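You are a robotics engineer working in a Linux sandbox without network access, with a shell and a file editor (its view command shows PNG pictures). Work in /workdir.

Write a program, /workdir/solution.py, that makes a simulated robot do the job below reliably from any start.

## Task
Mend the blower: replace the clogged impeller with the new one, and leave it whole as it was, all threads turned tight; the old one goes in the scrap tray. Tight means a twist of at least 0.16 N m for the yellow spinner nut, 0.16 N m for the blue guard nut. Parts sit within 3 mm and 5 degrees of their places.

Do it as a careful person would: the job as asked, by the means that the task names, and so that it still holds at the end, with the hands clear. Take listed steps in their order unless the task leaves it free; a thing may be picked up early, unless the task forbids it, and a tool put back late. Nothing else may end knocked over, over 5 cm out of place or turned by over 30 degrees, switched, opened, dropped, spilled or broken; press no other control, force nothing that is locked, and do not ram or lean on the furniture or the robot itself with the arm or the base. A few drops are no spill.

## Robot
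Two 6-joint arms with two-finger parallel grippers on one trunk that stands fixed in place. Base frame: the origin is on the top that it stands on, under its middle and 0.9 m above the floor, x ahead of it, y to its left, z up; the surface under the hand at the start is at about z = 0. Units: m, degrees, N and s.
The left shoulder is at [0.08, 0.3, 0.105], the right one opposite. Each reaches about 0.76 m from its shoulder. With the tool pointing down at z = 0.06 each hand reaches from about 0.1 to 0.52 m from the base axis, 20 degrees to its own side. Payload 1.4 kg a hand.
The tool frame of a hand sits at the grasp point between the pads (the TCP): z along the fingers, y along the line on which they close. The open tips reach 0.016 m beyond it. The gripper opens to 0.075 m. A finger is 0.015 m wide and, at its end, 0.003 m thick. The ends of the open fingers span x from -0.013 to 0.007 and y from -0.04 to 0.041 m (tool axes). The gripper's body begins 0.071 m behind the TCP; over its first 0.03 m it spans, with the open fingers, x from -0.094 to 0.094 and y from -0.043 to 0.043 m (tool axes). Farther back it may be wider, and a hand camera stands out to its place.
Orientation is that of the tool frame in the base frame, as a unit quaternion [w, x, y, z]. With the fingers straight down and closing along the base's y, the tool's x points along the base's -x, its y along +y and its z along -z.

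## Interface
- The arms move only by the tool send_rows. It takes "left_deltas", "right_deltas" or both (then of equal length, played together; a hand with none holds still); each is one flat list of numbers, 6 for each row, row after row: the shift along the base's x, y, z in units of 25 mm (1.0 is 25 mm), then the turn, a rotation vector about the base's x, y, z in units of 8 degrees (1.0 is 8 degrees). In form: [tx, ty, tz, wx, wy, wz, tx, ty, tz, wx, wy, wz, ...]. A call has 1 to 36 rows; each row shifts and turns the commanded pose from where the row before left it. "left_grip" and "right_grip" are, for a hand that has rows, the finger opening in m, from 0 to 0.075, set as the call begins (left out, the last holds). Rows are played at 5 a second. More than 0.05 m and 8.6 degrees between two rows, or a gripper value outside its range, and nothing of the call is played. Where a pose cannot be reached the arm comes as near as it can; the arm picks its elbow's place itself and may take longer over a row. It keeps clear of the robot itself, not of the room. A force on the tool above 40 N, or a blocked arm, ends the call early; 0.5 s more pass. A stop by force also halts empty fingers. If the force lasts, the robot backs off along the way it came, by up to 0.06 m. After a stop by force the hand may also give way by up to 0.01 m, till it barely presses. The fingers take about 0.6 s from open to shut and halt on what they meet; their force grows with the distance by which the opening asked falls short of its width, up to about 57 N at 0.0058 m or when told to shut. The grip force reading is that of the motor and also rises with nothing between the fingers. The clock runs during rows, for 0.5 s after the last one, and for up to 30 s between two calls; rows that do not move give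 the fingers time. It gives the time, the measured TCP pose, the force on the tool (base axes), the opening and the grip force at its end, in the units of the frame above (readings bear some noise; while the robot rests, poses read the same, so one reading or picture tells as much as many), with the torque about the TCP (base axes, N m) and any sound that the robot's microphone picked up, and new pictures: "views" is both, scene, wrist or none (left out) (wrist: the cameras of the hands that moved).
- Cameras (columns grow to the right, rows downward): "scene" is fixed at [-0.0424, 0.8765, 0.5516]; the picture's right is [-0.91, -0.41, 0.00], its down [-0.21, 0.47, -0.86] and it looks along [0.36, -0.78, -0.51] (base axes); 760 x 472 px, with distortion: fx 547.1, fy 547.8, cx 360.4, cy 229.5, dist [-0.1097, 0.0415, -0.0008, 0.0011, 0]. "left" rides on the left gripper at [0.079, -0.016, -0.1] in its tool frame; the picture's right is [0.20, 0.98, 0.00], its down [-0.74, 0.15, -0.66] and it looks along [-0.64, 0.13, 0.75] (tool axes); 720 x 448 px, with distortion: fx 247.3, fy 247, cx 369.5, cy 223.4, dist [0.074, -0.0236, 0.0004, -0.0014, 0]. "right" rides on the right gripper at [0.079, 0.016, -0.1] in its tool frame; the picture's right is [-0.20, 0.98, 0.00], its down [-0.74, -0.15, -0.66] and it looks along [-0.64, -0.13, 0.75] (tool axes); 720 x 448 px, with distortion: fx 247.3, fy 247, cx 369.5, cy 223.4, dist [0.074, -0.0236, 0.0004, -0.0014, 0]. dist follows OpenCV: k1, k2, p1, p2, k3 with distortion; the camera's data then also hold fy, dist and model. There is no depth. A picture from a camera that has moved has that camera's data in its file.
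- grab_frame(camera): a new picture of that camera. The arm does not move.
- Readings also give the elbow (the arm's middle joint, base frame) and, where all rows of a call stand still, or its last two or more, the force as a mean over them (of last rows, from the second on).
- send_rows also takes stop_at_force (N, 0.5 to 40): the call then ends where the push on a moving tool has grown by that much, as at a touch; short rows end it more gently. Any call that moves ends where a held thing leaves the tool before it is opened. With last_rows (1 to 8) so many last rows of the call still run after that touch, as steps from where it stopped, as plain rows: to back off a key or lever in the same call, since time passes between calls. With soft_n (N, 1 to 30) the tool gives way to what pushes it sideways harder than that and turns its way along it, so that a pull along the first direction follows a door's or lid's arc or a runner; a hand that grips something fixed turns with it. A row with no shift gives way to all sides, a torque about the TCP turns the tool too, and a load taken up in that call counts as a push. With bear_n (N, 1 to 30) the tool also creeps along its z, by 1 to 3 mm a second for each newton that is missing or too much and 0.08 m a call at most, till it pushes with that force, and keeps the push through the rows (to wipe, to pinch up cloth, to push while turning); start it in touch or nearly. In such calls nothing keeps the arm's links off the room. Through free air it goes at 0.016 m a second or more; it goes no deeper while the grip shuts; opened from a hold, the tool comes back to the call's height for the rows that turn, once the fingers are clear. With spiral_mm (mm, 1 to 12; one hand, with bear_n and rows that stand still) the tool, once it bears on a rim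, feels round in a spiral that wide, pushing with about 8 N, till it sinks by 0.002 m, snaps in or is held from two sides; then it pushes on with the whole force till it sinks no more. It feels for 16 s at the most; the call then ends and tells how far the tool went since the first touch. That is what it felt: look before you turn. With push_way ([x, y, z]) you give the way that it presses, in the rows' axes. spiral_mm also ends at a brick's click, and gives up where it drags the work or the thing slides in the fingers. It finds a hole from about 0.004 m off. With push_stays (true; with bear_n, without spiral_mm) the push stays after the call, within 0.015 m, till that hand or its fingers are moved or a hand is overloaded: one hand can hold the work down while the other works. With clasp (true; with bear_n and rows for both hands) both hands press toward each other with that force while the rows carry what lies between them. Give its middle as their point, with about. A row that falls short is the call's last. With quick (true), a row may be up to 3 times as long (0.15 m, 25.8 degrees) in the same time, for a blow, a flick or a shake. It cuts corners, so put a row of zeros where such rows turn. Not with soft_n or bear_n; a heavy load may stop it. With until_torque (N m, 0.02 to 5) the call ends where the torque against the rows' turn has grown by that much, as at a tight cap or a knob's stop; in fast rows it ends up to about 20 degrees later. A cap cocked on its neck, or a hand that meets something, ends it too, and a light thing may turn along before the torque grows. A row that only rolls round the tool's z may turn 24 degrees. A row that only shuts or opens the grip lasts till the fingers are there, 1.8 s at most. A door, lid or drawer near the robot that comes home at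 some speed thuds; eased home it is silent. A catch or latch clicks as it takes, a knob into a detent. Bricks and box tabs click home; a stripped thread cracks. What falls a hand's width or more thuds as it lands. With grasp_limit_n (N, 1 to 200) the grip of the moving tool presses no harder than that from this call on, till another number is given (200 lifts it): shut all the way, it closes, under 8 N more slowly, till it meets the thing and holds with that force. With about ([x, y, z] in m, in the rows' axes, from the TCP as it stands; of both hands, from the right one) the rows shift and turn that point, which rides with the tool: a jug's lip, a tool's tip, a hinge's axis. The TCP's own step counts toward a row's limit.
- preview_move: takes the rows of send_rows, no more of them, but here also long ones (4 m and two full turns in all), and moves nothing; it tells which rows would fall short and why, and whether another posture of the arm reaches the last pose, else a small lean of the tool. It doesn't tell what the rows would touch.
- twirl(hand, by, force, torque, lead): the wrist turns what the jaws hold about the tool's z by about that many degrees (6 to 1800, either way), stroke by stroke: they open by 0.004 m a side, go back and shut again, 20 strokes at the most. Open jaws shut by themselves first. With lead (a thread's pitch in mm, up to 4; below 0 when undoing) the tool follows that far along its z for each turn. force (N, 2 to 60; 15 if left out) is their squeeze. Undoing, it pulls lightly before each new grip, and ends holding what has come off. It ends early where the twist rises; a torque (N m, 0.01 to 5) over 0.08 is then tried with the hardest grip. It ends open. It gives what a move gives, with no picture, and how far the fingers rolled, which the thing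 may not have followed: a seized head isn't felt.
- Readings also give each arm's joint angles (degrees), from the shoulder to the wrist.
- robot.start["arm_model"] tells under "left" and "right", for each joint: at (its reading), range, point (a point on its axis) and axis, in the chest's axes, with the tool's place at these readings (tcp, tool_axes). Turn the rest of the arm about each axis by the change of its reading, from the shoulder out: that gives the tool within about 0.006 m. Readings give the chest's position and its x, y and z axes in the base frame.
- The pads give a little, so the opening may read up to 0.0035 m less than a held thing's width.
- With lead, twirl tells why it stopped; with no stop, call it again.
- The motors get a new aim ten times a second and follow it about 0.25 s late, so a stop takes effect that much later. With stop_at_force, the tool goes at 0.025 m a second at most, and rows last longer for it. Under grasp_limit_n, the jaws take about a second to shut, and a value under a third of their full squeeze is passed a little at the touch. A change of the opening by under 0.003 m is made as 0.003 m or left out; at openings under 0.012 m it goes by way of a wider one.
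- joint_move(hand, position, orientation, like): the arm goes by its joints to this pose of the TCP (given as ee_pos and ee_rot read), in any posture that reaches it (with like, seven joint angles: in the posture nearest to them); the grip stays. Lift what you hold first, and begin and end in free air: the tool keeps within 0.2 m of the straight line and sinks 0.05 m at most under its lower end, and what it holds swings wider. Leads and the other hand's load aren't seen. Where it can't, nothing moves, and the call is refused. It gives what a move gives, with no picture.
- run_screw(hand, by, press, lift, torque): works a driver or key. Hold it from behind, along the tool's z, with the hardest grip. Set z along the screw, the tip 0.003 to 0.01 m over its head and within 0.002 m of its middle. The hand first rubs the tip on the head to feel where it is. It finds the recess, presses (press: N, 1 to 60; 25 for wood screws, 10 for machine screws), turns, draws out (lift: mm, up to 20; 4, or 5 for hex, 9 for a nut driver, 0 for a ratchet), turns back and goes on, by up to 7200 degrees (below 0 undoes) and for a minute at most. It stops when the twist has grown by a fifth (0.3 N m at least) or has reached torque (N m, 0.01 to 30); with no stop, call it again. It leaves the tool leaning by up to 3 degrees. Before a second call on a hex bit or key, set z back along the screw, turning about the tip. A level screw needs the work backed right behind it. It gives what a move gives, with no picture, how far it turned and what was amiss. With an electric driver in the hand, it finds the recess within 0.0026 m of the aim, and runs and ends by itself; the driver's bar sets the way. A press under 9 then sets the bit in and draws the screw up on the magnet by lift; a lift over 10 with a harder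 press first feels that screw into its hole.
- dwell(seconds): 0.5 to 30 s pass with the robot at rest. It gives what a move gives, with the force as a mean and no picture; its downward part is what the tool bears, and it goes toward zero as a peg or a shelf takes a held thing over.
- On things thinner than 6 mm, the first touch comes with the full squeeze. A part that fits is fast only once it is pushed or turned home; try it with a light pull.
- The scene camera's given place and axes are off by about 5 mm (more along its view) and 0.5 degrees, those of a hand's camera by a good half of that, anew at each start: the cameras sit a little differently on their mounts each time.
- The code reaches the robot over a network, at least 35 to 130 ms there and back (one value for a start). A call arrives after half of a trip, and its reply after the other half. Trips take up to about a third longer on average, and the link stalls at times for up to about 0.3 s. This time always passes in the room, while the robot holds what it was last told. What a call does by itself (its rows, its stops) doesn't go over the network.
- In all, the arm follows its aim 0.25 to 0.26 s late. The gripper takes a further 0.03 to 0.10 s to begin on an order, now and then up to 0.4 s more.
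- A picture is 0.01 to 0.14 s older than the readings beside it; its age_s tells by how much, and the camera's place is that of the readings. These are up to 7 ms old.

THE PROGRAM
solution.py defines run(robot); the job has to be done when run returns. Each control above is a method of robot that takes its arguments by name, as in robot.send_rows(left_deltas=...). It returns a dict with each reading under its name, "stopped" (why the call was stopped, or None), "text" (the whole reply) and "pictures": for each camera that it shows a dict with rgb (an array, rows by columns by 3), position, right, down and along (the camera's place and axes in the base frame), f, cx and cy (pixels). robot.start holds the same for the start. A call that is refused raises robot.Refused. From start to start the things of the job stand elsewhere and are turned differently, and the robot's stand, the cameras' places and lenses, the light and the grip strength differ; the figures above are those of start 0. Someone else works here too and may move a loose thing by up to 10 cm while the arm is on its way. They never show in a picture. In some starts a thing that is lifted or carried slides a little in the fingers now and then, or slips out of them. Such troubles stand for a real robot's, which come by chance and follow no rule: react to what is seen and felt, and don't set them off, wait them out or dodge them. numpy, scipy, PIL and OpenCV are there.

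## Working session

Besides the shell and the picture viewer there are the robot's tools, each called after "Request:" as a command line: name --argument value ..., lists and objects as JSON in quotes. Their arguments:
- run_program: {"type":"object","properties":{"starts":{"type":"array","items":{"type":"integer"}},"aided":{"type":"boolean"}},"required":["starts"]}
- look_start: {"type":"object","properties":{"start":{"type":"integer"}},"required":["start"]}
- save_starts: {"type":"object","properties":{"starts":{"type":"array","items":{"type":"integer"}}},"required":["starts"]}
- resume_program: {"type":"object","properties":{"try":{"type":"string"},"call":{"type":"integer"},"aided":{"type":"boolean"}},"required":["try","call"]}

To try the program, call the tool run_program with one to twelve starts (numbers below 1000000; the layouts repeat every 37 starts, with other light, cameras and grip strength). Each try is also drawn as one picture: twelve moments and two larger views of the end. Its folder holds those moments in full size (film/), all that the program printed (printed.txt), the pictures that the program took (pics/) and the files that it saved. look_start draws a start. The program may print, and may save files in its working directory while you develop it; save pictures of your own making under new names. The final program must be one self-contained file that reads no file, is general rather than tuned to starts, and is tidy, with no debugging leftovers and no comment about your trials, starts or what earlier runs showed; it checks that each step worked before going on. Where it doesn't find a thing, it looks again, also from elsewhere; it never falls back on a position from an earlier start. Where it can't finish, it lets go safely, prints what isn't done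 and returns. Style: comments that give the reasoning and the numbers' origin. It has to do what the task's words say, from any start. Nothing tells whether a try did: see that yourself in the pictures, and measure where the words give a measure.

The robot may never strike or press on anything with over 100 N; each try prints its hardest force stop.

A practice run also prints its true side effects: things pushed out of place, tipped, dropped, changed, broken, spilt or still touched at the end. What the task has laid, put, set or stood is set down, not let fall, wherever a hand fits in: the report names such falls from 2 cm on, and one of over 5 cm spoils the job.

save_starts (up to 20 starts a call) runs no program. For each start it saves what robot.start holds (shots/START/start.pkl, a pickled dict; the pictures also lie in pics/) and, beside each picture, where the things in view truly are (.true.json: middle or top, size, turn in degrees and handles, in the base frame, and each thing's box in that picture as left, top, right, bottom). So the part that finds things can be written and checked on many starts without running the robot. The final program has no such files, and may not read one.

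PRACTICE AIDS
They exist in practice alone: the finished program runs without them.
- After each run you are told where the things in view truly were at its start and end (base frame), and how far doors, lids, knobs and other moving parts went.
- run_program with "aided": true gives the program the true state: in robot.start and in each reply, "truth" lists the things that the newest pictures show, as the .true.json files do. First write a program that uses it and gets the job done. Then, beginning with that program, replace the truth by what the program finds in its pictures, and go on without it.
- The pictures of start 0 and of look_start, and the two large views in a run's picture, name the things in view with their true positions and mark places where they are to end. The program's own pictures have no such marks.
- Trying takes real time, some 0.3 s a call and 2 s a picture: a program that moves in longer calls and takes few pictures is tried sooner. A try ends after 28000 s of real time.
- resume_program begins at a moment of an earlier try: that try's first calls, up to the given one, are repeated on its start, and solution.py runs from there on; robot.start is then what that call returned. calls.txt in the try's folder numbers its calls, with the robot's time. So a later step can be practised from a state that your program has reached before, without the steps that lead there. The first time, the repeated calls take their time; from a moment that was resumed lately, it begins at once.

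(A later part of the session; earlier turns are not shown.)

```bash
cd /workdir/dev; sed -n 1,480p p4_job.py
```

```text
# ---------------------------------------------------------------- the job

class Thing:
    def __init__(self, name, model, footprint, colour=None, symmetry=0):
        self.name, self.model, self.colour = name, model, colour
        self.footprint = np.array(footprint)    # discs (x, y, radius) that it covers
        self.symmetry = symmetry                # the least turn that leaves it looking the same; 0 if round
        self.place = None
        self.fitted = False                     # it is on the blower
        self.astray = False                     # it fell, and may lie anywhere and any way up


class Part(Thing):
    """A thing with a seat on the blower. It is gripped on its axis, `height` above its underside."""

    def __init__(self, seat, entry, height, width, *thing, **looks):
        super().__init__(*thing, **looks)
        self.seat, self.height, self.width = seat, height, width
        self.tried = []             # grips that have failed since it fell
        self.entry = entry          # height of its underside where it meets the stud or shaft
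        self.rise = 0.              # how far a nut stands above its seat, or would if it fell on its thread

    def lose(self):
        self.astray, self.fitted, self.place = True, False, None


def hand_points():
    """The hand's underside in the grip's frame: body, camera, wrist, and the fingers' slanted backs."""
    x, y = np.meshgrid(np.linspace(-.094, .1, 20), np.linspace(-.045, .045, 10))
    camera = [np.linspace((.1, -.03, z), (.1, .03, z), 5) for z in (-.1, -.125)]
    wrist = [circle(.045, z, 20) for z in np.arange(-.1, -.24, -.02)]
    backs = [np.linspace((-.03, side, -.02), (-.06, side, -.052), 5) for side in (-.024, .024)]
    return np.vstack([np.c_[x.ravel(), y.ravel(), np.full(x.size, -.079)], *camera, *wrist, *backs])


HAND = hand_points()
OPEN = .042         # leaves 8 mm beside a nut, knob or hub, and still fits into the impeller
TRAY_FLOOR = .004
REACH = .55         # from an arm's foot, at the counter's height
THREAD = .006       # a nut comes off after six turns
TWIST = .4          # N m as read: the 0.16 asked for, twice over, and 0.05 for the wrist's friction
ROLL = 38           # the most that the hand can lean with its fingers on the counter
# Later tries at a stud go round it, in case the pictures mislead: first along the camera's view, where they are least sure.
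OFFSETS = [(0, 0), (0, 0), (.0013, 0), (-.0013, 0), (0, .001), (0, -.001)]


def grasp(part, lean):
    """The grip in the part's frame."""
    return downward((0, 0, part.height), 0, lean)


def pointing(nut):
    """The heading of the axis of a nut that lies on its side."""
    return np.degrees(np.arctan2(nut[1, 2], nut[0, 2]))


def levelled(place, z):
    return level(*place[:2, 3], heading(place), z)


class Job:
    def __init__(self, robot):
        self.arms = [Arm(robot, 'left'), Arm(robot, 'right')]
        self.failures = Setback, robot.Refused
        self.survey = Survey(self.arms)
        self.bare = np.zeros(GRID.shape[:2], bool)
        self.blower = Thing('blower', HOUSING, [(0, 0, .115), (.05, .06, .06)], symmetry=360)
        self.tray = Thing('scrap tray', TRAY, [(0, 0, .1)])
        nut, wheel = (.0135, .024), (.030, .024)
        self.blue = [Part(level(x, 0, 0, .1205), STUD_TOP, *nut, 'blue nut', NUT, [(0, 0, .013)], 'blue') for x in (-STUD, STUD)]
        self.yellow = Part(level(0, 0, 0, FLOOR + HUB), SHAFT_TOP, *nut, 'yellow nut', NUT, [(0, 0, .013)], 'yellow')
        self.guard = Part(level(0, 0, 0, RIM), STUD_TOP, .017, .026, 'guard', GUARD,
                          [(0, 0, .087), (-STUD, 0, .014), (STUD, 0, .014)], symmetry=180)
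        self.old = Part(level(0, 0, 0, FLOOR), SHAFT_TOP, *wheel, 'clogged impeller', IMPELLER, [(0, 0, .052)], 'brown')
        self.new = Part(level(0, 0, 0, FLOOR), SHAFT_TOP, *wheel, 'new impeller', IMPELLER, [(0, 0, .052)])
        self.parts = [*self.blue, self.guard, self.yellow, self.old, self.new]
        for part in self.parts:
            part.fitted = part is not self.new
        self.guard_spot = None      # kept free for the guard, which needs most room
        self.guard_yaw = None       # the way round that it came off
        self.anchor = None          # where the blower stood when the work on a nut began

    # ------------------------------------------------------------ seeing

    def seat(self, part):
        return self.survey.where(Survey.BLOWER) @ lifted(part.seat, part.rise)

    def place(self, thing):
        return self.seat(thing) if thing.fitted else thing.place

    def model(self, thing):
        if thing is not self.blower:
            return thing.model
        closed = self.guard.fitted
        shown = [p for p in self.parts if p.fitted and (p.seat[2, 3] >= RIM) == closed]
        model = np.vstack([OUTLET if closed else HOUSING] + [placed(p.model, lifted(p.seat, p.rise)) for p in shown])
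        return model[model[:, 2] > FLOOR + HUB + .001]      # a nut hides the hub

    def guesses(self, thing, z):
        """Rough places for a thing that stands at the height z."""
        pic, eye = self.arm.look(), self.arm.camera()
        if thing.model is NUT:
            found = nut_matches(pic, eye, thing.colour, z + .01)
        else:
            found = shape_matches(pic, eye, self.model(thing), z, np.arange(0, thing.symmetry + 1, 30))
        return [level(x, y, yaw, z) for x, y, yaw in found]

    def spot(self, thing):
        """Where in the present picture the thing stands, if it is there at all, and how well it shows."""
        arm, survey, model = self.arm, self.survey, self.model(thing)
        pic, eye = arm.look(), arm.camera()
        if thing is self.tray:
            *place, score = tray_match(pic, eye)
            return (level(*place), score) if score > .2 else (None, 0)
        best = None, 0
        for guess in self.guesses(thing, 0.):
            survey.expect(Survey.LOOSE, guess, .01, 8 * bool(thing.symmetry), .003)
            *_, T, S = survey.predict(arm, Survey.LOOSE)
            T, _, share, met = fit_view(pic, model, T, S, 30 if thing.symmetry else 8)
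            for _ in range(2 * bool(thing.symmetry)):       # the rings have given its middle; now try every turn
                T, _, share, met = fit_view(pic, model, best_turn(pic, model, T, thing.symmetry), spread(.005, 2), 26 * (share < .5))
            if share > .6 and met > max(best[1], len(model) / 8) and self.is_it(thing, eye @ inv(T)):
                best = eye @ inv(T), met
                if share > .75:
                    break
        return best

    def likeness(self, nut, z):
        """Tries poses of a nut that lies at the height z; if that is inside an impeller, hub and rim hide a part of it."""
        pic, eye = self.arm.look(), self.arm.camera()
        for place in self.place(self.old), self.place(self.new):
            if place is not None and z < place[2, 3] + HUB - .005:
                for body in band(.0428, .0518, .0518) + [drum(.012, HUB)]:
                    pic.hide(apply(place, body), eye, 1)
        return nut_likeness(pic, eye, nut.colour)

    def spot_astray(self, part):
        """The pose of a part that fell, a nut any way up, and how well it shows."""
        pic, eye, fits = self.arm.look(), self.arm.camera(), []
        # Counter, housing's floor, hub and top, each with the span of its distances from the shaft.
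        for z, near, far in (0., .07, np.inf), (FLOOR, 0, .085), (FLOOR + HUB, 0, part.footprint[0, 2] / 2), (RIM + .004, 0, .125):
            guesses = [guess for guess in self.guesses(part, z) if near <= norm(gap(guess, self.blower.place)[:2]) < far
                       and min(norm(guess[:2, 3] - arm.foot) for arm in self.arms) < REACH]
            if part.model is NUT and guesses:
                likeness = self.likeness(part, z)
                lies = [lie for guess in guesses for lie in nut_lies(guess, eye)]
                for lie in sorted(lies, key=likeness)[-6:]:
                    place, (score, shown) = climb(likeness, lie)
                    if score > .3:      # a true fit gives 0.4 to 0.8; few things lie aslant
                        fits.append((place, score - .06 * abs(np.sin(np.radians(2 * tilt(place)))), shown))
            for guess in guesses if part.model is not NUT else []:
                place = fit_pose(pic, part.model, guess, eye, [.006, .006, .015], [10, 10, 5], 30)[0]
                if part.symmetry:
                    place = eye @ inv(best_turn(pic, part.model, inv(place) @ eye, part.symmetry))
                place, share, met = fit_pose(pic, part.model, place, eye, .002, 3)
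                if share > .5 and met * share > len(part.model) / 14:
                    fits.append((place, met * share, 1))
        place, score, shown = max((fit for fit in fits if self.is_it(part, fit[0])), key=lambda fit: fit[1], default=(None, 0, 0))
        return place, score * shown ** 2

    def follow(self, part):
        """Corrects the place of a fallen part as the hand closes in; False if it is no longer there.

        A leaning hand sees a nut at a flat angle, which tells little of its distance or of how it lies.
        So the nut is only shifted across the line of sight, and only if it is in plain view.
        """
        if part.model is not NUT:
            return self.watch(part)
        likeness = self.likeness(part, apply(part.place, NUT[:, :3])[:, 2].min())
        sight = part.place[:3, 3] - self.arm.camera()[:3, 3]
        place, (score, _) = climb(likeness, part.place, sight, (2, 2, 2, 1, 1, .5, .5, .25))
        hidden = likeness(part.place)[1] < .6
        part.place = place if score > .35 and not hidden else part.place
        return score > .1 or hidden

    def is_it(self, thing, place):
        """Tells a part from its twin: impellers by their colour, blue nuts by where the other one is."""
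        if thing.model is IMPELLER:
            pic = self.arm.look()
            u = pic.project(apply(place, circle(.047, .052, 40)), self.arm.camera())
            u = u[pic.shows(u)].astype(int)
            return len(u) > 0 and (np.median(tint(pic, 'brown')[u[:, 1], u[:, 0]]) > .5) == (thing.colour == 'brown')
        twins = [self.place(p) for p in self.blue if p is not thing and thing in self.blue]
        middle = apply(place, (0, 0, .01))
        return all(twin is None or aside(apply(twin, (0, 0, .01)), middle, self.arm.camera()) > .02 for twin in twins)

    def watch(self, thing):
        """Updates a thing's place from the present picture; False if it isn't in it."""
        arm, survey, thing = self.arm, self.survey, self.blower if thing.fitted else thing
        slot = Survey.BLOWER if thing is self.blower else Survey.LOOSE
        # Away from the blower the arm's sag falsifies heights by some millimetres. A large part shows by how
        # much; a nut is too small for that and keeps the height that was felt when it was set down.
        height = 0. if thing is self.blower else .0005 if thing.model is NUT else .003
        if thing is self.tray or thing.astray:
            place, _ = self.spot_astray(thing) if thing.astray else self.spot(thing)
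            thing.place = thing.place if place is None else place
            return place is not None
        if thing.place is not None:
            if thing is self.blower:
                survey.loosen(slot, .001, .4)       # it stands loose and shifts under the work
            else:
                survey.expect(slot, thing.place, .005, 3, height)
            if survey.observe(arm, self.model(thing), slot, 20) is not None:
                thing.place = survey.where(slot)
                return True
        place, _ = self.spot(thing)
        if place is None:
            return False
        if thing is self.blower and thing.place is not None:        # one view may not tell its ends apart
            place = turned(place, heading(thing.place) + wrap(heading(place) - heading(thing.place), 180))
        survey.expect(slot, levelled(place, 0. if thing.place is None else thing.place[2, 3]), .03, 4, height)
        if survey.observe(arm, self.model(thing), slot, start=inv(place) @ arm.camera()) is None:
            if thing is self.blower and thing.place is not None:
                survey.expect(slot, thing.place, .003, 1)
            return False
        thing.place = survey.where(slot)
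        return True

    def lookouts(self, arm):
        """Poses that between them show all that the arm can reach: bearing and turn, both counted outward."""
        out = np.sign(arm.foot[1])
        for bearing, turn in (-20, -70), (10, 80), (65, 80), (70, -80), (-55, -35), (-20, 70), (-55, -90), (115, -80):
            p = apply(level(*arm.foot, out * bearing), (.28, 0, TRAVEL))
            yield arm.facing(p, out * turn)

    def rest(self, arm):
        arm.travel(arm.facing(apply(level(*arm.foot, 75 * np.sign(arm.foot[1])), (.26, 0, TRAVEL))))

    def use(self, arm):
        if arm is not self.arm:
            self.rest(self.arm)
            self.arm = arm

    def search(self, thing):
        """Looks for a thing: round the hand, round the blower, then from all round, with the other arm as well."""
        first = self.arm
        near = [first.pose()] + [self.blower.place] * (self.blower.place is not None)
        views = [(first, first.facing(first.over(T), turn)) for T in near for turn in (0, 80, -80)]
        views += [(arm, T) for arm in sorted(self.arms, key=lambda a: a is not first) for T in self.lookouts(arm)]
        for arm, T in views:
            self.use(arm)
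            arm.travel(T, grip=None if arm.load else OPEN, still=1, look=True)
            if self.watch(thing):
                return self.use(first)
        self.use(first)
        raise Setback(f'the {thing.name} is nowhere to be seen')

    def see_held(self):
        """Measures how the part lies in the fingers; it may have slid since the last look."""
        arm = self.arm
        pic, model, eye = arm.look(past_load=False), arm.load.model, inv(GRIP) @ arm.lens()
        # The pads fix it across their faces. Along them it is known as well as the aim was, unless its
        # weight has made it slide down or pivot.
        held, share, met = fit_pose(pic, model, arm.gripped, eye, [.002, .0006, .002], [.8, 1.5, 1])
        for search in (10, 30) if share < .62 else ():
            slid, *fit = fit_pose(pic, model, arm.gripped, eye, [.002, .0006, .005], [.8, 6, 1], search)
            if fit[0] > .62 and fit[1] > 1.25 * met:
                arm.gripped, held, (share, met) = slid, slid, fit
        self.survey.last = share, met, 0, gap(held, arm.held)
        if share > .55:
            arm.held = held

    def is_seated(self, part, place):
        """Whether a part that is seen at `place` is on its shaft or studs."""
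        seat = self.seat(part)
        off, askew = gap(place, seat)[:3], abs(wrap(heading(place) - heading(seat), 180)) * bool(part.symmetry)
        if part.model is NUT:       # its distance from the camera is only roughly known
            return tilt(place) < 8 and abs(off[2]) < .012 and aside(seat[:3, 3], place[:3, 3], self.arm.camera()) < .005
        return max(tilt(place), askew) < 8 and norm(off[:2]) < .004 and abs(off[2]) < .005

    def is_scrapped(self, part):
        """Whether it is the old impeller and stands in the tray, which has 0.025 m to spare on each side of it."""
        if part is not self.old or part.place is None:
            return False
        return np.abs((inv(self.tray.place) @ part.place)[:2, 3]).max() < .035 and part.place[2, 3] < .015

    # ------------------------------------------------------------ planning

    def things(self, but=None):
        return [t for t in [self.blower, self.tray, *self.parts] if t is not but and self.place(t) is not None]

    def room(self, P, but):
        """How near the points P come to any known thing or to the robot, all taken as solid down to the counter."""
        tops = [apply(self.place(t), top_points(t.model)) for t in self.things(but)]
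        tops = np.vstack(tops + [circle(.05, .2, 30) + [*foot, 0] for foot in (*[a.foot for a in self.arms], (0, 0))])
        return np.hypot(cdist(P[:, :2], tops[:, :2]), (P[:, 2:] - tops[:, 2]).clip(0)).min()

    def can(self, T, headroom=.02, clearance=.012):
        """Whether the hand can be at T, and above it, without touching anything."""
        arm, P = self.arm, apply(T, HAND)
        return (arm.solve(T, 4.) is not None and arm.solve(lifted(T, headroom)) is not None
                and P[:, 2].min() > .011 and self.room(P, arm.load) > clearance)

    def yaws(self, place, hold, headroom=.02):
        """The yaws, handiest first, at which the hand can hold a part at `place`; `hold` is the grip in its frame."""
        ahead = self.arm.chain.bearing(place[:3, 3]) - heading(hold)
        for turn in 0, 20, -20, 40, -40, 60, -60, 80, -80, 100, -100:
            if self.can(turned(place, ahead + turn) @ hold, headroom):
                yield ahead + turn

    def leans(self, part, *places):
        """The leans at which the part can be held at each of the places, which come with the headroom needed."""
        for lean in range(5, 41, 5):
            if all(next(self.yaws(place, grasp(part, lean), headroom), None) is not None for place, headroom in places):
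                yield lean

    def sweep(self, nut, hold):
        """The yaws between which the hand can swing round a nut, up to the end of its thread."""
        place = self.survey.where(Survey.BLOWER) @ lifted(nut.seat, .01)
        ahead, ends = self.arm.chain.bearing(place[:3, 3]) - heading(hold), []
        for way in -6, 6:
            yaw, q = ahead, self.arm.solve(turned(place, ahead) @ hold, 4.)
            while q is not None and abs(yaw - ahead) < 130:
                q = self.arm.solve(turned(place, yaw + way) @ hold, 4., q)
                yaw += way * (q is not None)
            ends.append(yaw)
        return ends

    def nut_lean(self, nut):
        """The least lean that gives long strokes; far from the shoulder an upright hand has none."""
        return max(range(0, 26, 5), key=lambda lean: min(np.ptp(self.sweep(nut, grasp(nut, lean - 3))), 190) - .5 * lean)

    def free_spots(self, part, *holds):
        """Places on the bare counter at which a part can be held in each of these ways, the handiest first."""
        free = self.bare.astype(np.uint8)
        taken = [(t.footprint, self.place(t)) for t in self.things(part)]
        if self.guard_spot is not None and self.guard.fitted and part is not self.guard:
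            taken.append((self.guard.footprint, self.guard_spot))
        for discs, place in taken:
            for x, y, r in discs:
                cv2.circle(free, cell(apply(place, (x, y, 0))), int(r / CELL) + 2, 0, -1)
        room = cv2.distanceTransform(free, cv2.DIST_L2, 5) * CELL
        spare = room - part.footprint[0, 2] - (.025 if part.model is NUT else 0)        # room for the fingers
        reach = np.linalg.norm(GRID - self.arm.foot, axis=2)
        cost = np.linalg.norm(GRID - self.blower.place[:2, 3], axis=2) + 2 * np.abs(reach - .3) - 20 * spare.clip(None, .015)
        cost = np.where((spare > -.004) & (reach > .2) & (reach < .45), cost, np.inf)[::3, ::3]
        for i in np.argsort(cost, axis=None)[:min(300, np.isfinite(cost).sum())]:
            spot = level(*GRID[::3, ::3].reshape(-1, 2)[i])
            for place in (turned(spot, yaw) for yaw in self.yaws(spot, holds[0])):
                if (all(room[cell(apply(place, (x, y, 0)))[::-1]] > r - .004 for x, y, r in part.footprint[1:])
                        and all(self.can(place @ hold) for hold in holds[1:])):
                    yield place
                    break

    # ------------------------------------------------------------ handling

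    def approach(self, part, choose):
        """Brings the open fingers round a part, by sight. choose(place) gives the pose to grip it in."""
        arm = self.arm
        for _ in range(5):
            if self.place(part) is None:
                self.search(part)
            for height in .06, .022:        # the last look is late, as the part may be moved meanwhile
                before = self.place(part)
                arm.travel(arm.eased(lifted(choose(before), height)), grip=OPEN, still=1, look=True)
                if not self.watch(part):
                    self.search(part)
                    break
                now = self.place(part)
                if norm(gap(now, before)[:3]) > .012:
                    break
            else:
                T = choose(now)
                if norm(gap(T, arm.pose())[3:]) > 15:
                    arm.travel(arm.eased(lifted(T, .04)))
                if not arm.line(T, step=.012):
                    raise Setback(f'the fingers met something on the way to the {part.name}')
                arm.settle()
                return
        raise Setback(f'the {part.name} could not be approached')

    def holding(self, part):
        """Notes that the shut fingers have the part."""
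        arm, place = self.arm, self.place(part)
        held = inv(arm.pose()) @ (place if part.symmetry or part.astray else turned(place, heading(arm.pose())))
        if abs(arm.width - (.015 if abs(held[1, 2]) > .7 else part.width)) > .005:      # 0.015: a nut by its faces
            part.lose()
            arm.send([], grip=OPEN, still=1)
            raise Setback(f'the fingers missed the {part.name}')
        held[1, 3] -= apply(held, (0, 0, .008))[1]      # the fingers centre it
        arm.load, arm.span, arm.gripped, arm.held = part, arm.width, held, held

    def grip_for(self, part, lean, suits=lambda T: True):
        """A function that gives, for the place of an upright part, the handiest grip at this lean."""
        def choose(place):
            for yaw in self.yaws(place, grasp(part, lean)) if lean is not None else []:
                if suits(turned(place, yaw) @ grasp(part, lean)):
                    return turned(place, yaw) @ grasp(part, lean)
            part.astray = not part.fitted       # so it will be moved to a better place first
            raise Setback(f'there is no way to grip the {part.name}')

        return choose

    def pick(self, part):
        self.arm.send([], grip=0., still=1)
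        self.holding(part)
        self.lift(part)

    def take(self, part, *how):
        """Picks an upright part up, unless the hand has it already."""
        if self.arm.load is not part:
            self.approach(part, self.grip_for(part, *how))
            self.pick(part)

    def lift(self, part):
        """Draws the gripped part straight up until it is clear of the studs or the shaft."""
        arm = self.arm
        T, up = arm.pose(arm.aim), .025
        if self.place(part)[2, 3] > FLOOR / 2:
            for z in np.arange(.01, part.entry - part.seat[2, 3] + .01, .01):
                arm.line(arm.eased(lifted(T, z), 0.), step=.006, still=1)
                if arm.force[2] < -10:      # the blower weighs about 13 N and would come along
                    arm.line(T)
                    self.let_go()
                    raise Setback(f'the {part.name} does not come off')
            up = max(STUD_TOP + .008 - self.place(part)[2, 3], .02)
        part.fitted, part.place = False, None
        arm.line(arm.eased(lifted(T, up)), step=.015, still=1, look=True)
        self.see_held()

    def lower(self, bottom, step=.0015):
        """Lowers the held part, plumb, until it meets something or its origin is at `bottom`; True if it met."""
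        arm = self.arm
        T, drift = arm.pose(arm.aim), np.zeros(6)
        while (arm.pose() @ arm.held)[2, 3] > bottom:
            T, before = lifted(T, -step), arm.pose()[2, 3]
            if not arm.line(nudge(T, drift), still=1):
                return True
            # Joint friction alone reads as up to some 5 N, but then the hand still follows.
            stalled = before - arm.pose()[2, 3] < .6 * step
            if arm.force[2] > (6.5 if stalled else 10) or arm.pose()[2, 3] - T[2, 3] > .008:
                return True
            drift = np.clip(drift + .4 * gap(T, arm.pose()) * [1, 1, 0, 1, 1, 1], *np.outer([-1, 1], [.002] * 3 + [1.] * 3))
        return False

    def let_go(self):
        """Takes the pressure off, opens and rises out of the way."""
        arm = self.arm
        arm.load = None
        arm.catch_up()
        T = arm.pose(arm.aim)
        T[2, 3] = arm.pose()[2, 3]
        arm.line(T)
        arm.send([], grip=OPEN, still=1)
        arm.line(arm.eased(lifted(T, .02), 0.), step=.015)
        arm.line(arm.eased(lifted(T, .06)), still=1, look=True)

    def put_down(self, part, place, floor=0.):
        """Sets the held part down at `place`, on a surface at the height `floor`."""
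        arm = self.arm
        arm.line(arm.eased(lifted(place, .01) @ inv(arm.held)), step=.015)
        met = self.lower(place[2, 3] - .015, .002)
        reached = arm.pose() @ arm.held
        if not met or apply(reached, np.vstack(solids(part.model)))[:, 2].min() > floor + .009:
            self.bare[np.linalg.norm(GRID - place[:2, 3], axis=2) < .02] = False
            raise Setback(f'the {part.name} did not come to rest where it should')
        part.place = reached if part.astray else levelled(reached, reached[2, 3] + .0005)      # the joints give a little
        self.let_go()

    def free_spot(self, part, *holds):
        """Brings the held part over a free place and makes sure that nothing has been put there."""
        arm = self.arm
        for tries_left in 2, 1, 0:
            place = next(self.free_spots(part, *holds), None)
            if place is None:
                break
            arm.travel(arm.raised(place @ holds[0]), still=1, look=True)
            bare, seen = bare_counter(arm.look(), arm.camera())
            under = np.linalg.norm(GRID - place[:2, 3], axis=2) < part.footprint[0, 2] + .01
            if (under & seen & ~bare).sum() < .4 * under.sum() or not tries_left:
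                return place
            self.bare &= ~(under & seen & ~bare)
        raise Setback(f'there is no room on the counter for the {part.name}')

    def park(self, part, *holds):
        arm = self.arm
        place = self.free_spot(part, inv(arm.held), *holds)
```

```bash
cd /workdir/dev; sed -n 481,985p p4_job.py
```

```text
        arm.travel(arm.eased(lifted(place, .04) @ inv(arm.held)), still=1, look=True)
        self.see_held()
        part.astray = False
        self.put_down(part, place)
        self.watch(part)

    def line_up(self, part, yaw, offset):
        """Brings the held part to just above its stud or shaft, by sight."""
        arm = self.arm

        def goal(height):
            seat = self.survey.where(Survey.BLOWER) @ part.seat
            shift = apply(level(0, 0, yaw(seat) + heading(inv(arm.held))), (*offset, 0))
            return level(*seat[:2, 3] + shift[:2], yaw(seat), part.entry + height)

        for height in .025, .006, .004, .004:
            T = goal(height) @ inv(arm.held)
            arm.travel(arm.eased(T) if height > .01 else T)
            arm.settle(.002 if height > .01 else .001, 2)
            seen = self.watch(self.blower)
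            self.see_held()
            miss = gap(arm.pose() @ arm.held, goal(height))
            if not seen:
                self.search(self.blower)
            if not seen or norm(miss[:2]) > .015:
                raise Setback('the blower is not where it was')
            if height < .01 and norm(miss[:2]) + np.radians(abs(miss[5])) * STUD * bool(part.symmetry) < .0012:
                break
        arm.line(goal(.0025) @ inv(arm.held))

    def slide_on(self, part, yaw):
        """Lowers the held guard or impeller over its studs or shaft."""
        arm, seat = self.arm, part.seat[2, 3]
        for offset in OFFSETS:
            self.line_up(part, yaw, offset)
            met = self.lower(part.entry - .005) or self.lower(seat + .007, .005) or self.lower(seat - .008)
            self.see_held()
            if met and (arm.pose() @ arm.held)[2, 3] < seat + .003:
                part.fitted = True
                self.let_go()
                self.watch(self.blower)
                place, share, _ = fit_pose(arm.look(), part.model, self.seat(part), arm.camera(), .002, 2)
                if share > .5 and self.is_seated(part, place):
                    return
                part.lose()
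                raise Setback(f'the {part.name} is not seen on its seat')
            arm.line(lifted(arm.pose(), part.entry + .004 - (arm.pose() @ arm.held)[2, 3]), step=.006)
        self.park(part)     # to grip it anew
        raise Setback(f'the {part.name} does not go on')

    # ------------------------------------------------------------ parts that fell

    def any_grip(self, part):
        """A pose and an opening with which to grip a part however it lies, and however near to other things."""
        arm, place, grips = self.arm, part.place, []
        ahead, upright = arm.chain.bearing(place[:3, 3]), tilt(place) < 45
        on_side = 45 <= tilt(place) <= 135
        middle = apply(place, (0, 0, .01))
        middle[2] = apply(place, NUT[:, :3])[:, 2].min() + .0125        # leaning fingertips reach 0.011 m below the grip
        for yaw in np.arange(0, 360, 15) + (pointing(place) if on_side else ahead):
            for lean in np.linspace(-ROLL, ROLL, 9):
                T = turned(place, yaw) @ grasp(part, lean) if upright else downward(middle, yaw, lean)
                # Best are fingers along its axis, as they have the least way to turn it upright, then a handy
                # yaw and a steep view. A nut on its side can be turned up only if it is gripped across its wheel.
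                cost = tilt(inv(place) @ T @ FLIP) + .1 * abs(wrap(yaw - ahead)) + (.1 * lean if not upright else abs(lean - 5))
                askew = abs(wrap(yaw - pointing(place), 180)) * on_side
                cost += 2 * askew if askew < 20 else 150 - askew
                grips.append((cost + 60 * sum(norm(gap(T, tried)[3:]) < 25 for tried in part.tried), T))
        grips.sort(key=lambda grip: grip[0])
        for opening, clearance, shifts in (OPEN, .003, [0]), (.034, .002, [0, -.004, .004]):
            tips = apply(inv(GRIP), finger_model(arm.side, opening)[:, :3])
            for T in (T @ level(shift, 0) for _, T in grips for shift in shifts):
                if self.room(apply(T, tips), part) > clearance and self.can(T, .02, 4 * clearance):
                    return T, opening
        raise Setback(f'there is no way to grip the {part.name}')

    def pick_up(self, part):
        """Grips a part that fell, unless it has gone. It may lie next to anything, so the hand stops at a touch."""
        arm = self.arm
        T, opening = self.any_grip(part)
        part.tried.append(T)
        arm.travel(arm.eased(lifted(T, .06)), grip=opening, still=1, look=True)
        for height, lower in (.06, .022), (.022, 0.):
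            before = part.place
            if not self.follow(part) or norm(gap(part.place, before)[:3]) > .02:
                part.place = None
                return
            T = frame(gap(part.place, before)[:3]) @ T
            arm.line(arm.eased(lifted(T, height), 0.))
            arm.settle(tries=1)
            arm.line(arm.eased(lifted(T, lower), 0.), step=.006, stop_at_force=12, still=1, look=bool(lower))
            if arm.pose()[2, 3] > T[2, 3] + lower + .006:
                raise Setback(f'the fingers met something on the way to the {part.name}')
        arm.send([], grip=0., still=1)
        if 45 <= tilt(part.place) <= 135:       # the pads have turned it square to themselves, by its faces if they are close
            askew = wrap(pointing(part.place) - heading(arm.pose()) + 90 * (arm.width < .02), 180)
            part.place = nudge(part.place @ level(0, 0, 0, .01), [0, 0, 0, 0, 0, -askew]) @ level(0, 0, 0, -.01)
        self.holding(part)
        part.tried = []
        self.lift(part)

    def bring_out(self, nut, wheel):
        """Sets an impeller on the counter with the nut that fell into it: in the housing the hand has no room to lean."""
        arm, lean = self.arm, next(self.leans(wheel, (self.seat(wheel), .05)), None)
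        self.approach(wheel, self.grip_for(wheel, lean, lambda T: abs(apply(inv(T), nut.place[:3, 3])[1]) < .018))
        inside, nut.place = inv(turned(self.seat(wheel), heading(arm.pose()))) @ nut.place, None
        self.pick(wheel)
        # There the fingers reach it from over the hub, leaning toward the rim.
        self.park(wheel, downward((*inside[:2, 3], .016), np.degrees(np.arctan2(-inside[1, 3], -inside[0, 3])), -20))
        nut.place = wheel.place @ inside

    def roll(self, nut):
        """Sets a held nut down as nearly upright as the hand can lean: from its head on its side, from there on its foot."""
        arm = self.arm

        def tipped(lean):
            return downward((0, 0, 0), 0, lean) @ arm.held

        for inward in 32, 24, 12:       # the wrist allows less lean inward than outward
            lean = min(range(-inward, ROLL + 1, 2), key=lambda lean: tilt(tipped(lean)) + .3 * abs(lean))
            height = max(-apply(tipped(lean), NUT[:, :3])[:, 2].min(), .0125)
            hold, next_hold = downward((0, 0, height), 0, lean), downward((0, 0, .0125), 0, -min(lean, inward))
            if next(self.free_spots(nut, hold, next_hold), None) is not None:
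                break
        self.put_down(nut, self.free_spot(nut, hold, next_hold) @ hold @ arm.held)

    def inspect(self, part):
        """Looks at a fallen part from near by, and from other sides as well unless it is seen clearly."""
        arm, place, best = self.arm, part.place, (None, 0)
        for turn in 0, 80, -80:
            for height in .08, .12, TRAVEL:
                T = arm.facing(np.r_[arm.over(place)[:2], min(place[2, 3] + height, TRAVEL + .02)], turn)
                x, y, z = apply(inv(T @ inv(GRIP) @ arm.lens()), place[:3, 3])
                if abs(x) < z and -.7 * z < y < .1 * z and self.can(T, 0.):       # lower in the picture come the fingers
                    break
            arm.travel(T, grip=OPEN, still=1, look=True)
            if place[2, 3] > FLOOR / 2:
                self.watch(self.blower)
            best = max(best, self.spot_astray(part), key=lambda fit: fit[1])
            if best[1] > .5:
                break
        part.place = best[0]

    def retrieve(self, part):
        """Finds a part that fell and puts it upright on a free place, unless it fell where it belongs."""
        arm = self.arm
        if arm.load not in (None, part):
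            self.park(arm.load)
        for _ in range(8):
            if arm.load is not part:
                if part.place is None:
                    self.search(part)
                self.inspect(part)
                if part.place is None:
                    continue
                if self.is_seated(part, part.place):
                    part.astray, part.fitted = False, True
                    if part.model is NUT:       # there is no telling how well it is on its thread
                        self.take_off(part)
                    return
                if self.is_scrapped(part):
                    part.astray, part.place = False, levelled(part.place, TRAY_FLOOR)
                    return
                wheel = self.old if self.old.fitted else self.new
                off = gap(part.place, self.seat(wheel))
                if part is self.yellow and wheel.fitted and norm(off[:2]) < .045 and off[2] < HUB - .005:
                    self.bring_out(part, wheel)
                else:
                    self.pick_up(part)
            if arm.load is part:
                if part.model is not NUT or tilt(arm.held @ FLIP) < ROLL - 5:
                    return self.park(part)
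                self.roll(part)
        raise Setback(f'the {part.name} cannot be put upright')

    # ------------------------------------------------------------ nuts

    def yaw(self, T, hold):
        """The yaw of a hand pose on the scale of sweep()."""
        ahead = self.arm.chain.bearing(T[:3, 3]) - heading(hold)
        return ahead + wrap(heading(T @ inv(hold)) - ahead)

    def axle(self, nut):
        """What the hand swings round. Each grip drags the blower a little: aim 0.5 mm back toward where it stood."""
        place = self.seat(nut)
        back = (self.anchor @ nut.seat)[:2, 3] - place[:2, 3]
        return frame((*back * min(.25, .0005 / (norm(back) + 1e-9)), 0)) @ place

    def stroke(self, nut, hold, end, shut=True, rate=22., **options):
        """Swings the hand round the nut's axis to the yaw `end`; a shut hand follows the thread's pitch."""
        arm, place, climb = self.arm, self.axle(nut), shut * PITCH / 360
        arm.bias = np.zeros(6)      # the friction that it made up for now pulls the other way
        arm.catch_up()
        start, angles = self.yaw(arm.pose(arm.aim), hold), [arm.aim]
        for yaw in np.linspace(start, end, int(np.ceil(abs(end - start) / rate)) + 1)[1:]:
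            angles.append(arm.solve(lifted(turned(place, yaw), climb * (yaw - start)) @ hold, -8., angles[-1]))
            if angles[-1] is None:
                raise Setback(f'the hand cannot swing round the {nut.name}')
        done = arm.send(angles[1:], grip=0. if shut else OPEN, quick=bool(rate > 7), **options)
        nut.rise += climb * (self.yaw(arm.pose(), hold) - start)
        return done

    def regrip(self, nut, hold, end):
        """Opens, swings back and centres on the nut again."""
        arm = self.arm
        arm.load = None
        self.stroke(nut, hold, end, shut=False, wait=2, look=True)
        # Rows add up with a small creep; in free air the hand shows where the command has really got to.
        arm.sent = frame(.3 * gap(arm.tcp, arm.sent)[:3]) @ arm.sent
        self.watch(self.blower)
        T = turned(self.axle(nut), end) @ hold
        miss = norm(gap(T, arm.pose())[:3])
        if miss > .01:
            raise Setback('the blower has been moved')
        if miss > .0014:
            arm.aim = arm.solve(T, -8., arm.aim)
            arm.settle(.0014, 2)

    def is_free(self, nut):
        """Tries a light pull. A nut that is still on its thread takes the blower along, which shows in the pictures."""
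        arm, model = self.arm, self.model(self.blower)
        model = model[np.hypot(*(model[:, :2] - nut.seat[:2, 3]).T) > .0135]
        eye = inv(GRIP) @ arm.lens()

        def seen(grip):     # the grip in the blower's frame
            T0, J = jacobian(lambda x: nudge(grip, x) @ eye, np.zeros(6), [1e-5] * 3 + [.01] * 3)
            return fit_view(arm.look(), model, T0, J @ spread([.001, .001, .003], [1., 1., .5]) @ J.T + spread(.0001, .03))[0] @ inv(eye)

        arm.look()
        T, low = arm.pose(arm.aim), seen(inv(self.survey.where(Survey.BLOWER)) @ arm.pose())
        T[2, 3] = arm.pose()[2, 3]
        for pull in .002, .004, .006, .008:
            arm.line(lifted(T, pull), still=1, look=True)
            risen = seen(lifted(low, pull / 3))[2, 3] - low[2, 3]
            self.pull = risen, arm.pose()[2, 3] - T[2, 3]
            if risen > .0025:
                return True
            if risen < .001 and arm.force[2] < -6:
                break
        arm.line(T)
        return False

    def unscrew(self, nut):
        """Turns a nut off and lifts it. It is tried before each release near the end, as a free nut would fall."""
        arm = self.arm
        hold = grasp(nut, self.nut_lean(nut))
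        first, last = self.sweep(nut, hold)
        self.approach(nut, lambda place: turned(place, first) @ hold)
        self.anchor = self.blower.place
        end = last if nut.rise < THREAD else first      # a nut that only lies on its thread is tried at once
        while nut.rise < 2 * THREAD:
            self.stroke(nut, hold, end, wait=2, look=bool(nut.rise > THREAD - .001))
            self.holding(nut)
            if nut.rise > THREAD - .0004 and self.is_free(nut):
                # Up, and back to the middle of the swing, where the arm has most room to rise.
                T = arm.eased(lifted(turned(self.seat(nut), (first + last) / 2), .016) @ hold)
                nut.fitted, nut.place, nut.rise = False, None, THREAD
                arm.line(T, still=1, look=True)
                return self.see_held()
            self.regrip(nut, hold, first)
            end = last
        raise Setback(f'the {nut.name} does not come off')

    def start_thread(self, nut):
        """Presses the held nut lightly on its thread, turns it as far as the wrist goes and tries whether it holds."""
        arm = self.arm
        for offset in OFFSETS:
            first, last = self.sweep(nut, inv(arm.held))
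            self.line_up(nut, lambda seat: last, offset)
            self.anchor = self.blower.place
            if not self.lower(nut.entry - .008):
                raise Setback(f'the {nut.name} missed its thread')
            self.watch(self.blower)
            self.see_held()
            # Pictures place the nut poorly along the line of sight. The height at which it touched, which
            # should be 2 mm below the tip, tells where on that line it is.
            place = arm.pose() @ arm.held
            sight = place[:3, 3] - arm.camera()[:3, 3]
            shift = sight / sight[2] * np.clip(nut.entry - .002 - place[2, 3], -.004, .004)
            arm.held = arm.gripped = inv(arm.pose()) @ frame(shift) @ place
            nut.rise = (arm.pose(arm.aim) @ arm.held)[2, 3] - nut.seat[2, 3] + .001
            hold = inv(arm.held)
            self.stroke(nut, hold, last - 42, rate=7.)
            self.stroke(nut, hold, first, rate=15., look=True)
            nut.rise = THREAD - PITCH * (last - first) / 360
            if not self.is_free(nut):
                nut.fitted = True
                return
            nut.rise = THREAD
        self.park(nut)      # to grip it anew
        raise Setback(f'the {nut.name} does not take its thread')

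    def tighten(self, nut, hold, first):
        """Turns on in small steps; True once the twist has reached TWIST. It grows by about 0.01 N m a degree."""
        arm, twists = self.arm, [0.]
        for yaw in np.arange(self.yaw(arm.pose(), hold) - 4, first, -4):
            self.stroke(nut, hold, yaw, rate=7., still=1)
            twists.append(arm.moment[2])
            if np.mean(twists[-2:]) > TWIST:
                return True
            if len(twists) > 6 and max(twists) < .15:       # it was only friction that stopped the stroke
                break
        return False

    # ------------------------------------------------------------ the steps; each can be begun again after a setback

    def get_bearings(self):
        """Finds the blower and learns the nearer arm's errors on it."""
        survey = self.survey
        for arm in self.arms:       # straight up first: the hands start as low as the blower's top
            arm.line(arm.raised(arm.pose()), still=1, look=True)
            survey.observe_fingers(arm)
        for arm in self.arms:
            self.use(arm)
            arm.travel(next(self.lookouts(arm)), still=1, look=True)
            survey.observe_fingers(arm)
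            if self.watch(self.blower):
                break
        else:
            self.search(self.blower)
        arm = min(self.arms, key=lambda a: norm(a.foot - self.blower.place[:2, 3]))
        self.use(arm)
        self.rest(self.arms[arm is self.arms[0]])
        # Seen from all round, the guard shows up each joint's offset, and the outlet which end is which.
        ends = np.zeros(2)
        for turn, shift in (-80, 0), (0, .04), (0, -.02), (80, 0):
            p = apply(turned(self.blower.place, arm.chain.bearing(self.blower.place[:3, 3])), (shift, 0, .185))
            arm.travel(arm.facing(p, turn * np.sign(arm.foot[1])), still=1, look=True)
            survey.observe_fingers(arm)
            if survey.observe(arm, self.model(self.blower), Survey.BLOWER, 30) is None and not self.watch(self.blower):
                self.search(self.blower)
            self.blower.place = survey.where(Survey.BLOWER)
            ends += [support(arm.look(), OUTLET, inv(self.blower.place @ level(0, 0, a)) @ arm.camera()) for a in (0, 180)]
        survey.x[Survey.BLOWER[2]] += 180 * ends.argmax()
        self.blower.place = survey.where(Survey.BLOWER)

    def look_round(self):
        """Finds the new impeller, the tray and room for the parts before anything is taken apart."""
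        arm, shown = self.arm, {self.new: 0, self.tray: 0}
        for n, T in enumerate(list(self.lookouts(arm))[1:]):
            arm.travel(T, still=1, look=True)
            self.bare |= bare_counter(arm.look(), arm.camera())[0]
            for thing in shown:
                place, score = self.spot(thing)
                if score > shown[thing]:
                    thing.place, shown[thing] = levelled(place, 0.), score
            if n >= 2:
                self.guard_spot = next(self.free_spots(self.guard, grasp(self.guard, 10)), None)
                if self.guard_spot is not None and shown[self.new] and shown[self.tray] > .4:
                    break
        for thing in shown:
            if thing.place is None:
                self.search(thing)

    def take_off(self, nut):
        if nut.fitted:
            self.unscrew(nut)
        if self.arm.load is nut:
            self.park(nut)

    def take_guard(self):
        arm, guard = self.arm, self.guard
        if guard.fitted:
            self.guard_yaw = heading(self.seat(guard))
            self.take(guard, next(self.leans(guard, (self.seat(guard), .025)), None))
        if arm.load is guard:
            self.park(guard)

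    def scrap_old(self):
        arm, old = self.arm, self.old
        if arm.load is not old and self.is_scrapped(old):
            return
        if arm.load is not old:
            # If the tray is too far for a level impeller, the steepest lean comes nearest to that.
            leans = list(self.leans(old, (self.place(old), .05))) or [None]
            level_there = [lean for lean in self.leans(old, (self.tray.place, 0.)) if lean >= 15 and lean in leans]
            self.take(old, level_there[0] if level_there else leans[-1])
        for _ in range(4):
            before = self.tray.place
            yaw = next(self.yaws(before, inv(arm.held), 0), arm.chain.bearing(before[:3, 3]))
            arm.travel(arm.eased(lifted(turned(before, yaw), .06) @ inv(arm.held)), still=1, look=True)
            self.see_held()
            if not self.watch(self.tray):
                self.search(self.tray)
            elif norm(gap(self.tray.place, before)[:2]) < .012:
                break
        else:
            raise Setback('the scrap tray cannot be made out')
        self.put_down(old, lifted(turned(self.tray.place, yaw), TRAY_FLOOR), TRAY_FLOOR)
        if not (self.watch(old) and self.is_scrapped(old)):
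            old.astray = True       # a closer look will tell
            self.retrieve(old)
            if not self.is_scrapped(old):
                raise Setback('the clogged impeller did not stay in the tray')

    def fit_new(self):
        arm, new = self.arm, self.new
        if not new.fitted:
            if arm.load is not new:
                self.take(new, next(self.leans(new, (new.place, .02), (self.seat(new), .05)), None))
            yaw = next(self.yaws(self.seat(new), inv(arm.held), .05), None)
            if yaw is None:
                self.park(new)
                raise Setback('the new impeller has to be gripped anew')
            self.slide_on(new, lambda seat: yaw)

    def fit_spinner(self):
        self.fit_new()      # once more, if it had to come out for the nut
        self.screw_on(self.yellow)

    def fit_guard(self):
        arm, guard = self.arm, self.guard

        def yaw(seat):      # it goes back the way round that it came off
            return self.guard_yaw + wrap(heading(seat) - self.guard_yaw, 180)

        if not guard.fitted:
            seat = turned(self.seat(guard), yaw(self.seat(guard)))
            if arm.load is not guard:
                self.take(guard, next(self.leans(guard, (seat, .025), (guard.place, .02)), None),
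                          lambda T: self.can(seat @ inv(guard.place) @ T))
            self.slide_on(guard, yaw)

    def screw_on(self, nut):
        arm, lean = self.arm, self.nut_lean(nut)
        hold = grasp(nut, lean)
        if nut.fitted:
            self.approach(nut, lambda place: turned(place, self.sweep(nut, hold)[0]) @ hold)
            self.anchor = self.blower.place
        else:
            self.take(nut, lean)
            self.start_thread(nut)
        first, last = self.sweep(nut, hold)
        while nut.rise > -THREAD / 2:
            self.regrip(nut, hold, last)
            # A torque stop comes a quarter of a second late, so the last turns are slow.
            free = self.stroke(nut, hold, first, rate=7. if nut.rise < .0015 else 22., wait=2, until_torque=.1)
            self.holding(nut)
            if not free and self.tighten(nut, hold, first):
                break
        self.let_go()
        if not -THREAD / 2 < nut.rise < .002:       # it never came tight, or jammed on the way
            nut.lose()
            nut.rise = nut.rise if nut.rise > 0 else THREAD
            raise Setback(f'the {nut.name} did not run down its thread')
        nut.rise = 0.

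    def steps(self):
        one, other = self.blue
        return [('find the blower', self.get_bearings),
                ('find the new impeller and the scrap tray', self.look_round),
                ('take off the first guard nut', lambda: self.take_off(one)),
                ('take off the second guard nut', lambda: self.take_off(other)),
                ('take off the guard', self.take_guard),
                ('take off the spinner nut', lambda: self.take_off(self.yellow)),
                ('put the clogged impeller in the scrap tray', self.scrap_old),
                ('fit the new impeller', self.fit_new),
                ('screw the spinner nut on tight', self.fit_spinner),
                ('fit the guard', self.fit_guard),
                ('screw the first guard nut on tight', lambda: self.screw_on(one)),
                ('screw the second guard nut on tight', lambda: self.screw_on(other)),
                ('take the hands clear', lambda: self.rest(self.arm))]

    def back_off(self):
        """After a setback: lets go of what is on the blower, keeps hold of anything else, and rises."""
        arm = self.arm
        if arm.load is None or arm.load.fitted:
            arm.load = None
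            arm.send([], grip=OPEN, still=1)
        arm.line(arm.raised(arm.pose()), step=.02)

    def attempt(self, step):
        """Does a step, going at it again after each setback; False if it can't be done."""
        for setbacks in range(7):
            try:
                if setbacks:
                    self.back_off()
                for part in self.parts:
                    if part.astray:
                        self.retrieve(part)
                step()
                return True
            except self.failures as why:
                print('Setback:', why)
        return False

    def give_up(self):
        """Sets down what the hand still has, on a free place or else right where it is, and takes the hand clear."""
        arm = self.arm
        for act in (self.back_off, lambda: arm.load and self.park(arm.load), lambda: arm.load and self.lower(-.01, .004),
                    lambda: arm.load and self.let_go(), lambda: self.rest(arm)):
            try:
                act()
            except self.failures as why:
                print('Setback:', why)


def run(robot):
    job = Job(robot)
    steps = job.steps()
    while steps and job.attempt(steps[0][1]):
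        print('Done:', steps.pop(0)[0])
    if steps:
        job.give_up()
        print('Not done:', '; '.join(what for what, _ in steps))
```

```bash
cd /workdir/dev; cat dbg.py h_slip.py sub.py
```

```text
# ======== dev harness
import pickle, traceback, time, zlib, base64
LOG = []
NOTES = open('notes.txt', 'w')
np.set_printoptions(linewidth=250, suppress=True, precision=4)
BASE = [0]
def say(*a):
    print('#%d t=%.0f' % (len(LOG) - 1 + BASE[0], LOG[-1]['clock']), *a, file=NOTES, flush=True)
def pack(r):
    r = dict(r); r['pictures'] = {k: {**v, 'rgb': cv2.imencode('.png', v['rgb'])[1]} for k, v in r.get('pictures', {}).items()}
    return r
class Rec:
    def __init__(s, robot):
        s.robot = robot; s.start = robot.start; s.Refused = robot.Refused; LOG.append(pack(robot.start))
    def __getattr__(s, name):
        def f(**k):
            r = getattr(s.robot, name)(**k); e = pack(r); e['call'] = (name, k); LOG.append(e); return r
        return f
def extra(r):
    std = ('clock', 'left_', 'right_', 'chest', 'left joints', 'right joints', 'truth', 'stops so far')
    return ' | '.join(l for l in r.get('text', '').split('\n') if l and not l.startswith(std))
MM = [1000, 1000, 1000, 1, 1, 1]
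def v1(v): return '[' + ' '.join('%.1f' % x for x in v) + ']'
def truth(r, name): return [t for t in r.get('truth', []) if name in t['name'] and 'centre' in t]
def caller():
    import sys
    f, n = sys._getframe(2), []
    while f and len(n) < 3:
        c = f.f_code.co_name
        if c not in ('send', 'note', 'f', 'w', 'run', 'attempt', 'look', 'line', 'swing', '<lambda>'): n.append(c)
        f = f.f_back
    return '<'.join(n[:2])
_note = Arm.note
def note(s, reply):
    _note(s, reply)
    LOG[-1]['dbg'] = dict(side=s.side, q=s.q, sent=getattr(s, 'sent', None), aim=getattr(s, 'aim', None), bias=s.bias, errors=s.errors, mount=s.mount, pose=s.pose(), tcp=s.tcp, held=s.held if s.load else None, load=s.load and s.load.name)
    if hasattr(s, 'aim'):
        a = s; say(caller(), a.side[0], v1(a.pose()[:3, 3] * 1000), 'y%.0f l%.0f' % (heading(a.pose()), np.degrees(np.arccos(min(1, -a.pose()[2, 2])))), 'miss', v1(gap(a.pose(), a.pose(a.aim)) * MM), 'F', v1(a.force), 'Mz %.2f' % a.moment[2], 'w%.1f' % (a.width * 1000), 'P' if a.picture else '', extra(a.reply))
Arm.note = note
def wrapm(cls, name, after):
    g = getattr(cls, name)
    def w(s, *a, **k):
        r = g(s, *a, **k); after(s, r, *a, **k); return r
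    setattr(cls, name, w)
def last(s): return 'share %.2f n %d chi %.0f ' % s.last[:3] + v1(s.last[3] * MM)
def o1(s, T, arm, model, slot, *a, **k):
    LOG[-1].setdefault('fits', []).append((model, T, s.x.copy(), slot))
    say('     obs', 'ok' if T is not None else 'FAIL', last(s), v1(s.x[slot] * [1000, 1000, 1, 1000]))
wrapm(Survey, 'observe', o1)
wrapm(Survey, 'observe_fingers', lambda s, r, arm: say('     fingers', r, last(s), 'err', v1(arm.errors * ([1] * 6 + [1000] * 6 + [1] * 3))))
def tr(j, thing, P):
    name = {'blower': 'yellow' if j.yellow.fitted else 'spare', 'blue nut': 'blue', 'yellow nut': 'yellow', 'guard': 'inlet'}.get(thing.name, thing.name)
    t = truth(j.arm.reply, name)
    if not t or P is None: return ''
    t = min(t, key=lambda t: norm(np.array(t['centre'][:2]) - P[:2, 3]))
    c = apply(P, (0, 0, t['size'][2] / 2)) if name != 'spare' else apply(P, (0, .0105, .064))
    return 'est-truth ' + v1((c - t['centre']) * 1000) + ' yaw %.0f/%.0f tilt %s' % (heading(P), t['yaw'], t['tilt'])
wrapm(Job, 'spot', lambda j, r, thing, *a: say('     spot', thing.name, None if r[0] is None else v1(np.r_[r[0][:2, 3] * 1000, heading(r[0])]), '%.2f' % r[1], tr(j, thing, r[0])))
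wrapm(Job, 'spot_astray', lambda j, r, thing: say('     astray', thing.name, lie(r[0]), '%.2f' % r[1], tr(j, thing, r[0])))
def lie(r): return None if r is None else v1(np.r_[r[:3, 3] * 1000, tilt(r), pointing(r)])
wrapm(Job, 'follow', lambda j, r, p: say('     astray follow', r, lie(p.place), tr(j, p, p.place)))
wrapm(Job, 'watch', lambda j, r, thing, **k: say('     watch', thing.name, r, tr(j, j.blower if thing.fitted else thing, (j.blower if thing.fitted else thing).place)))
def o2(j, r):
    a = j.arm; P = a.pose() @ a.held; LOG[-1]['held'] = a.held
    say('     held', last(j.survey), 'to seat', v1(gap(P, j.survey.where(Survey.BLOWER) @ a.load.seat) * MM), 'tilt %.1f' % np.degrees(np.arccos(min(1, P[2, 2]))), tr(j, a.load, P))
wrapm(Job, 'see_held', o2)
wrapm(Job, 'is_free', lambda j, r, nut: say('     is_free', r, 'rise %.2f' % (nut.rise * 1000), v1(np.array(j.pull) * 1000)))
def freeze(job):
    keep = [(a.robot, a.reply, a.picture) for a in job.arms]
    for a in job.arms: a.robot = a.reply = a.picture = None
    fl, job.failures = job.failures, None
    class P(pickle.Pickler):
        def persistent_id(s, o):
            if isinstance(o, type) and o.__name__ in globals() and o is globals()[o.__name__] and o.__module__ == Job.__module__: return o.__name__
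            if isinstance(o, np.ndarray): return next((n for n in ('NUT', 'GUARD', 'IMPELLER', 'TRAY') if globals()[n] is o), None)
    import io; f = io.BytesIO(); P(f).dump(job)
    for a, k in zip(job.arms, keep): a.robot, a.reply, a.picture = k
    job.failures = fl
    return zlib.compress(f.getvalue())
def thaw(data, robot):
    class U(pickle.Unpickler):
        def persistent_load(s, n): return globals()[n]
    import io; job = U(io.BytesIO(zlib.decompress(data))).load()
    for a in job.arms: a.robot = robot; a.reply = robot.start
    job.failures = Setback, robot.Refused
    return job
STATE = []
JOB = []
def mark(job, i, name=None):
    JOB[:] = job, i
    open(name or 'state_%02d.bin' % i, 'wb').write(pickle.dumps((i, len(LOG) - 1 + BASE[0], freeze(job))))
def hook(job, i): pass
_print = print
def print(*a, **k):
    if 'file' not in k and a and a[0] == 'Setback:':
        say('!!!!! SETBACK', a[1], '|', '<'.join(f.name for f in traceback.extract_tb(a[1].__traceback__)[::-1][:5])); a = (*a, '#%d' % (len(LOG) - 1 + BASE[0]))
        mark(*JOB, 'state_c%03d.bin' % (len(LOG) - 1 + BASE[0]))
    _print(*a, **k)
def run(robot):
    i = -1
    try:
        robot = Rec(robot); first = 0
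        if STATE:
            cands = [(a, b, thaw(c, robot)) for a, b, c in (pickle.loads(base64.b64decode(s)) for s in STATE)]
            first, BASE[0], job = min(cands, key=lambda c: sum(norm(a.tcp[:3, 3] - robot.start[a.side + '_ee_pos']) for a in c[2].arms))
        else: job = Job(robot)
        for i, (what, f) in list(enumerate(job.steps()))[first:]:
            mark(job, i); say('=====', i, what)
            if hook(job, i): break
            if not job.attempt(f):
                print('NOT DONE', what); job.give_up(); break
        say('===== end'); print('ended at step', i, LOG[-1]['clock'])
    except Exception: say(traceback.format_exc()); print('step', i, traceback.format_exc()[-150:])
    finally: pickle.dump(LOG, open('log.pkl', 'wb'))

# practice hook: lets carried parts fall on the way so as to exercise the recovery
RNG = np.random.default_rng()
SLIP = dict(left=None, seen=set())
CHANCE = {2: .4, 3: .4, 4: .7, 5: .6, 6: .4, 7: .5, 8: .5, 9: .6, 10: .5, 11: .5}
_send = Arm.send
def send(arm, angles, grip=None, **k):
    names = [f.name for f in traceback.extract_stack()]
    if arm.load and not arm.load.fitted and ('travel' in names or 'lift' in names) and len(angles):
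        key = JOB[1]
        if key not in SLIP['seen']:
            SLIP['seen'].add(key); SLIP['left'] = RNG.uniform(.03, .13) if RNG.random() < CHANCE[key] else None
        if SLIP['left'] is not None:
            P = np.array([arm.pose(q)[:3, 3] for q in [arm.aim] + list(angles)])
            way = np.cumsum(np.linalg.norm(np.diff(P, axis=0), axis=1))
            if way[-1] < SLIP['left']: SLIP['left'] -= way[-1]
            else:
                n = int(np.abs(way - SLIP['left']).argmin()); SLIP['left'] = None; part = arm.load
                _send(arm, angles[:n + 1]); arm.load = None; _send(arm, angles[n + 1:n + 2], grip=.034, still=2); _send(arm, [], grip=0., still=6, look=True)
                say('DROP', part.name, 'from', v1(arm.pose()[:3, 3] * 1000), [(t['centre'], t.get('tilt')) for t in arm.reply.get('truth', []) if part.name.split()[0].replace('guard', 'inlet') in t['name'] and 'centre' in t])
                part.lose(); raise Setback('practice drop ' + part.name)
    return _send(arm, angles, grip, **k)
Arm.send = send
def sub(f,a,b,n=1):
    s=open(f).read(); assert s.count(a)>=1,(f,a); assert n==0 or s.count(a)==n,(f,a,s.count(a)); open(f,'w').write(s.replace(a,b))
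def between(f,a,b,new):
    s=open(f).read(); i=s.index(a); j=s.index(b,i); open(f,'w').write(s[:i]+new+s[j:])
```

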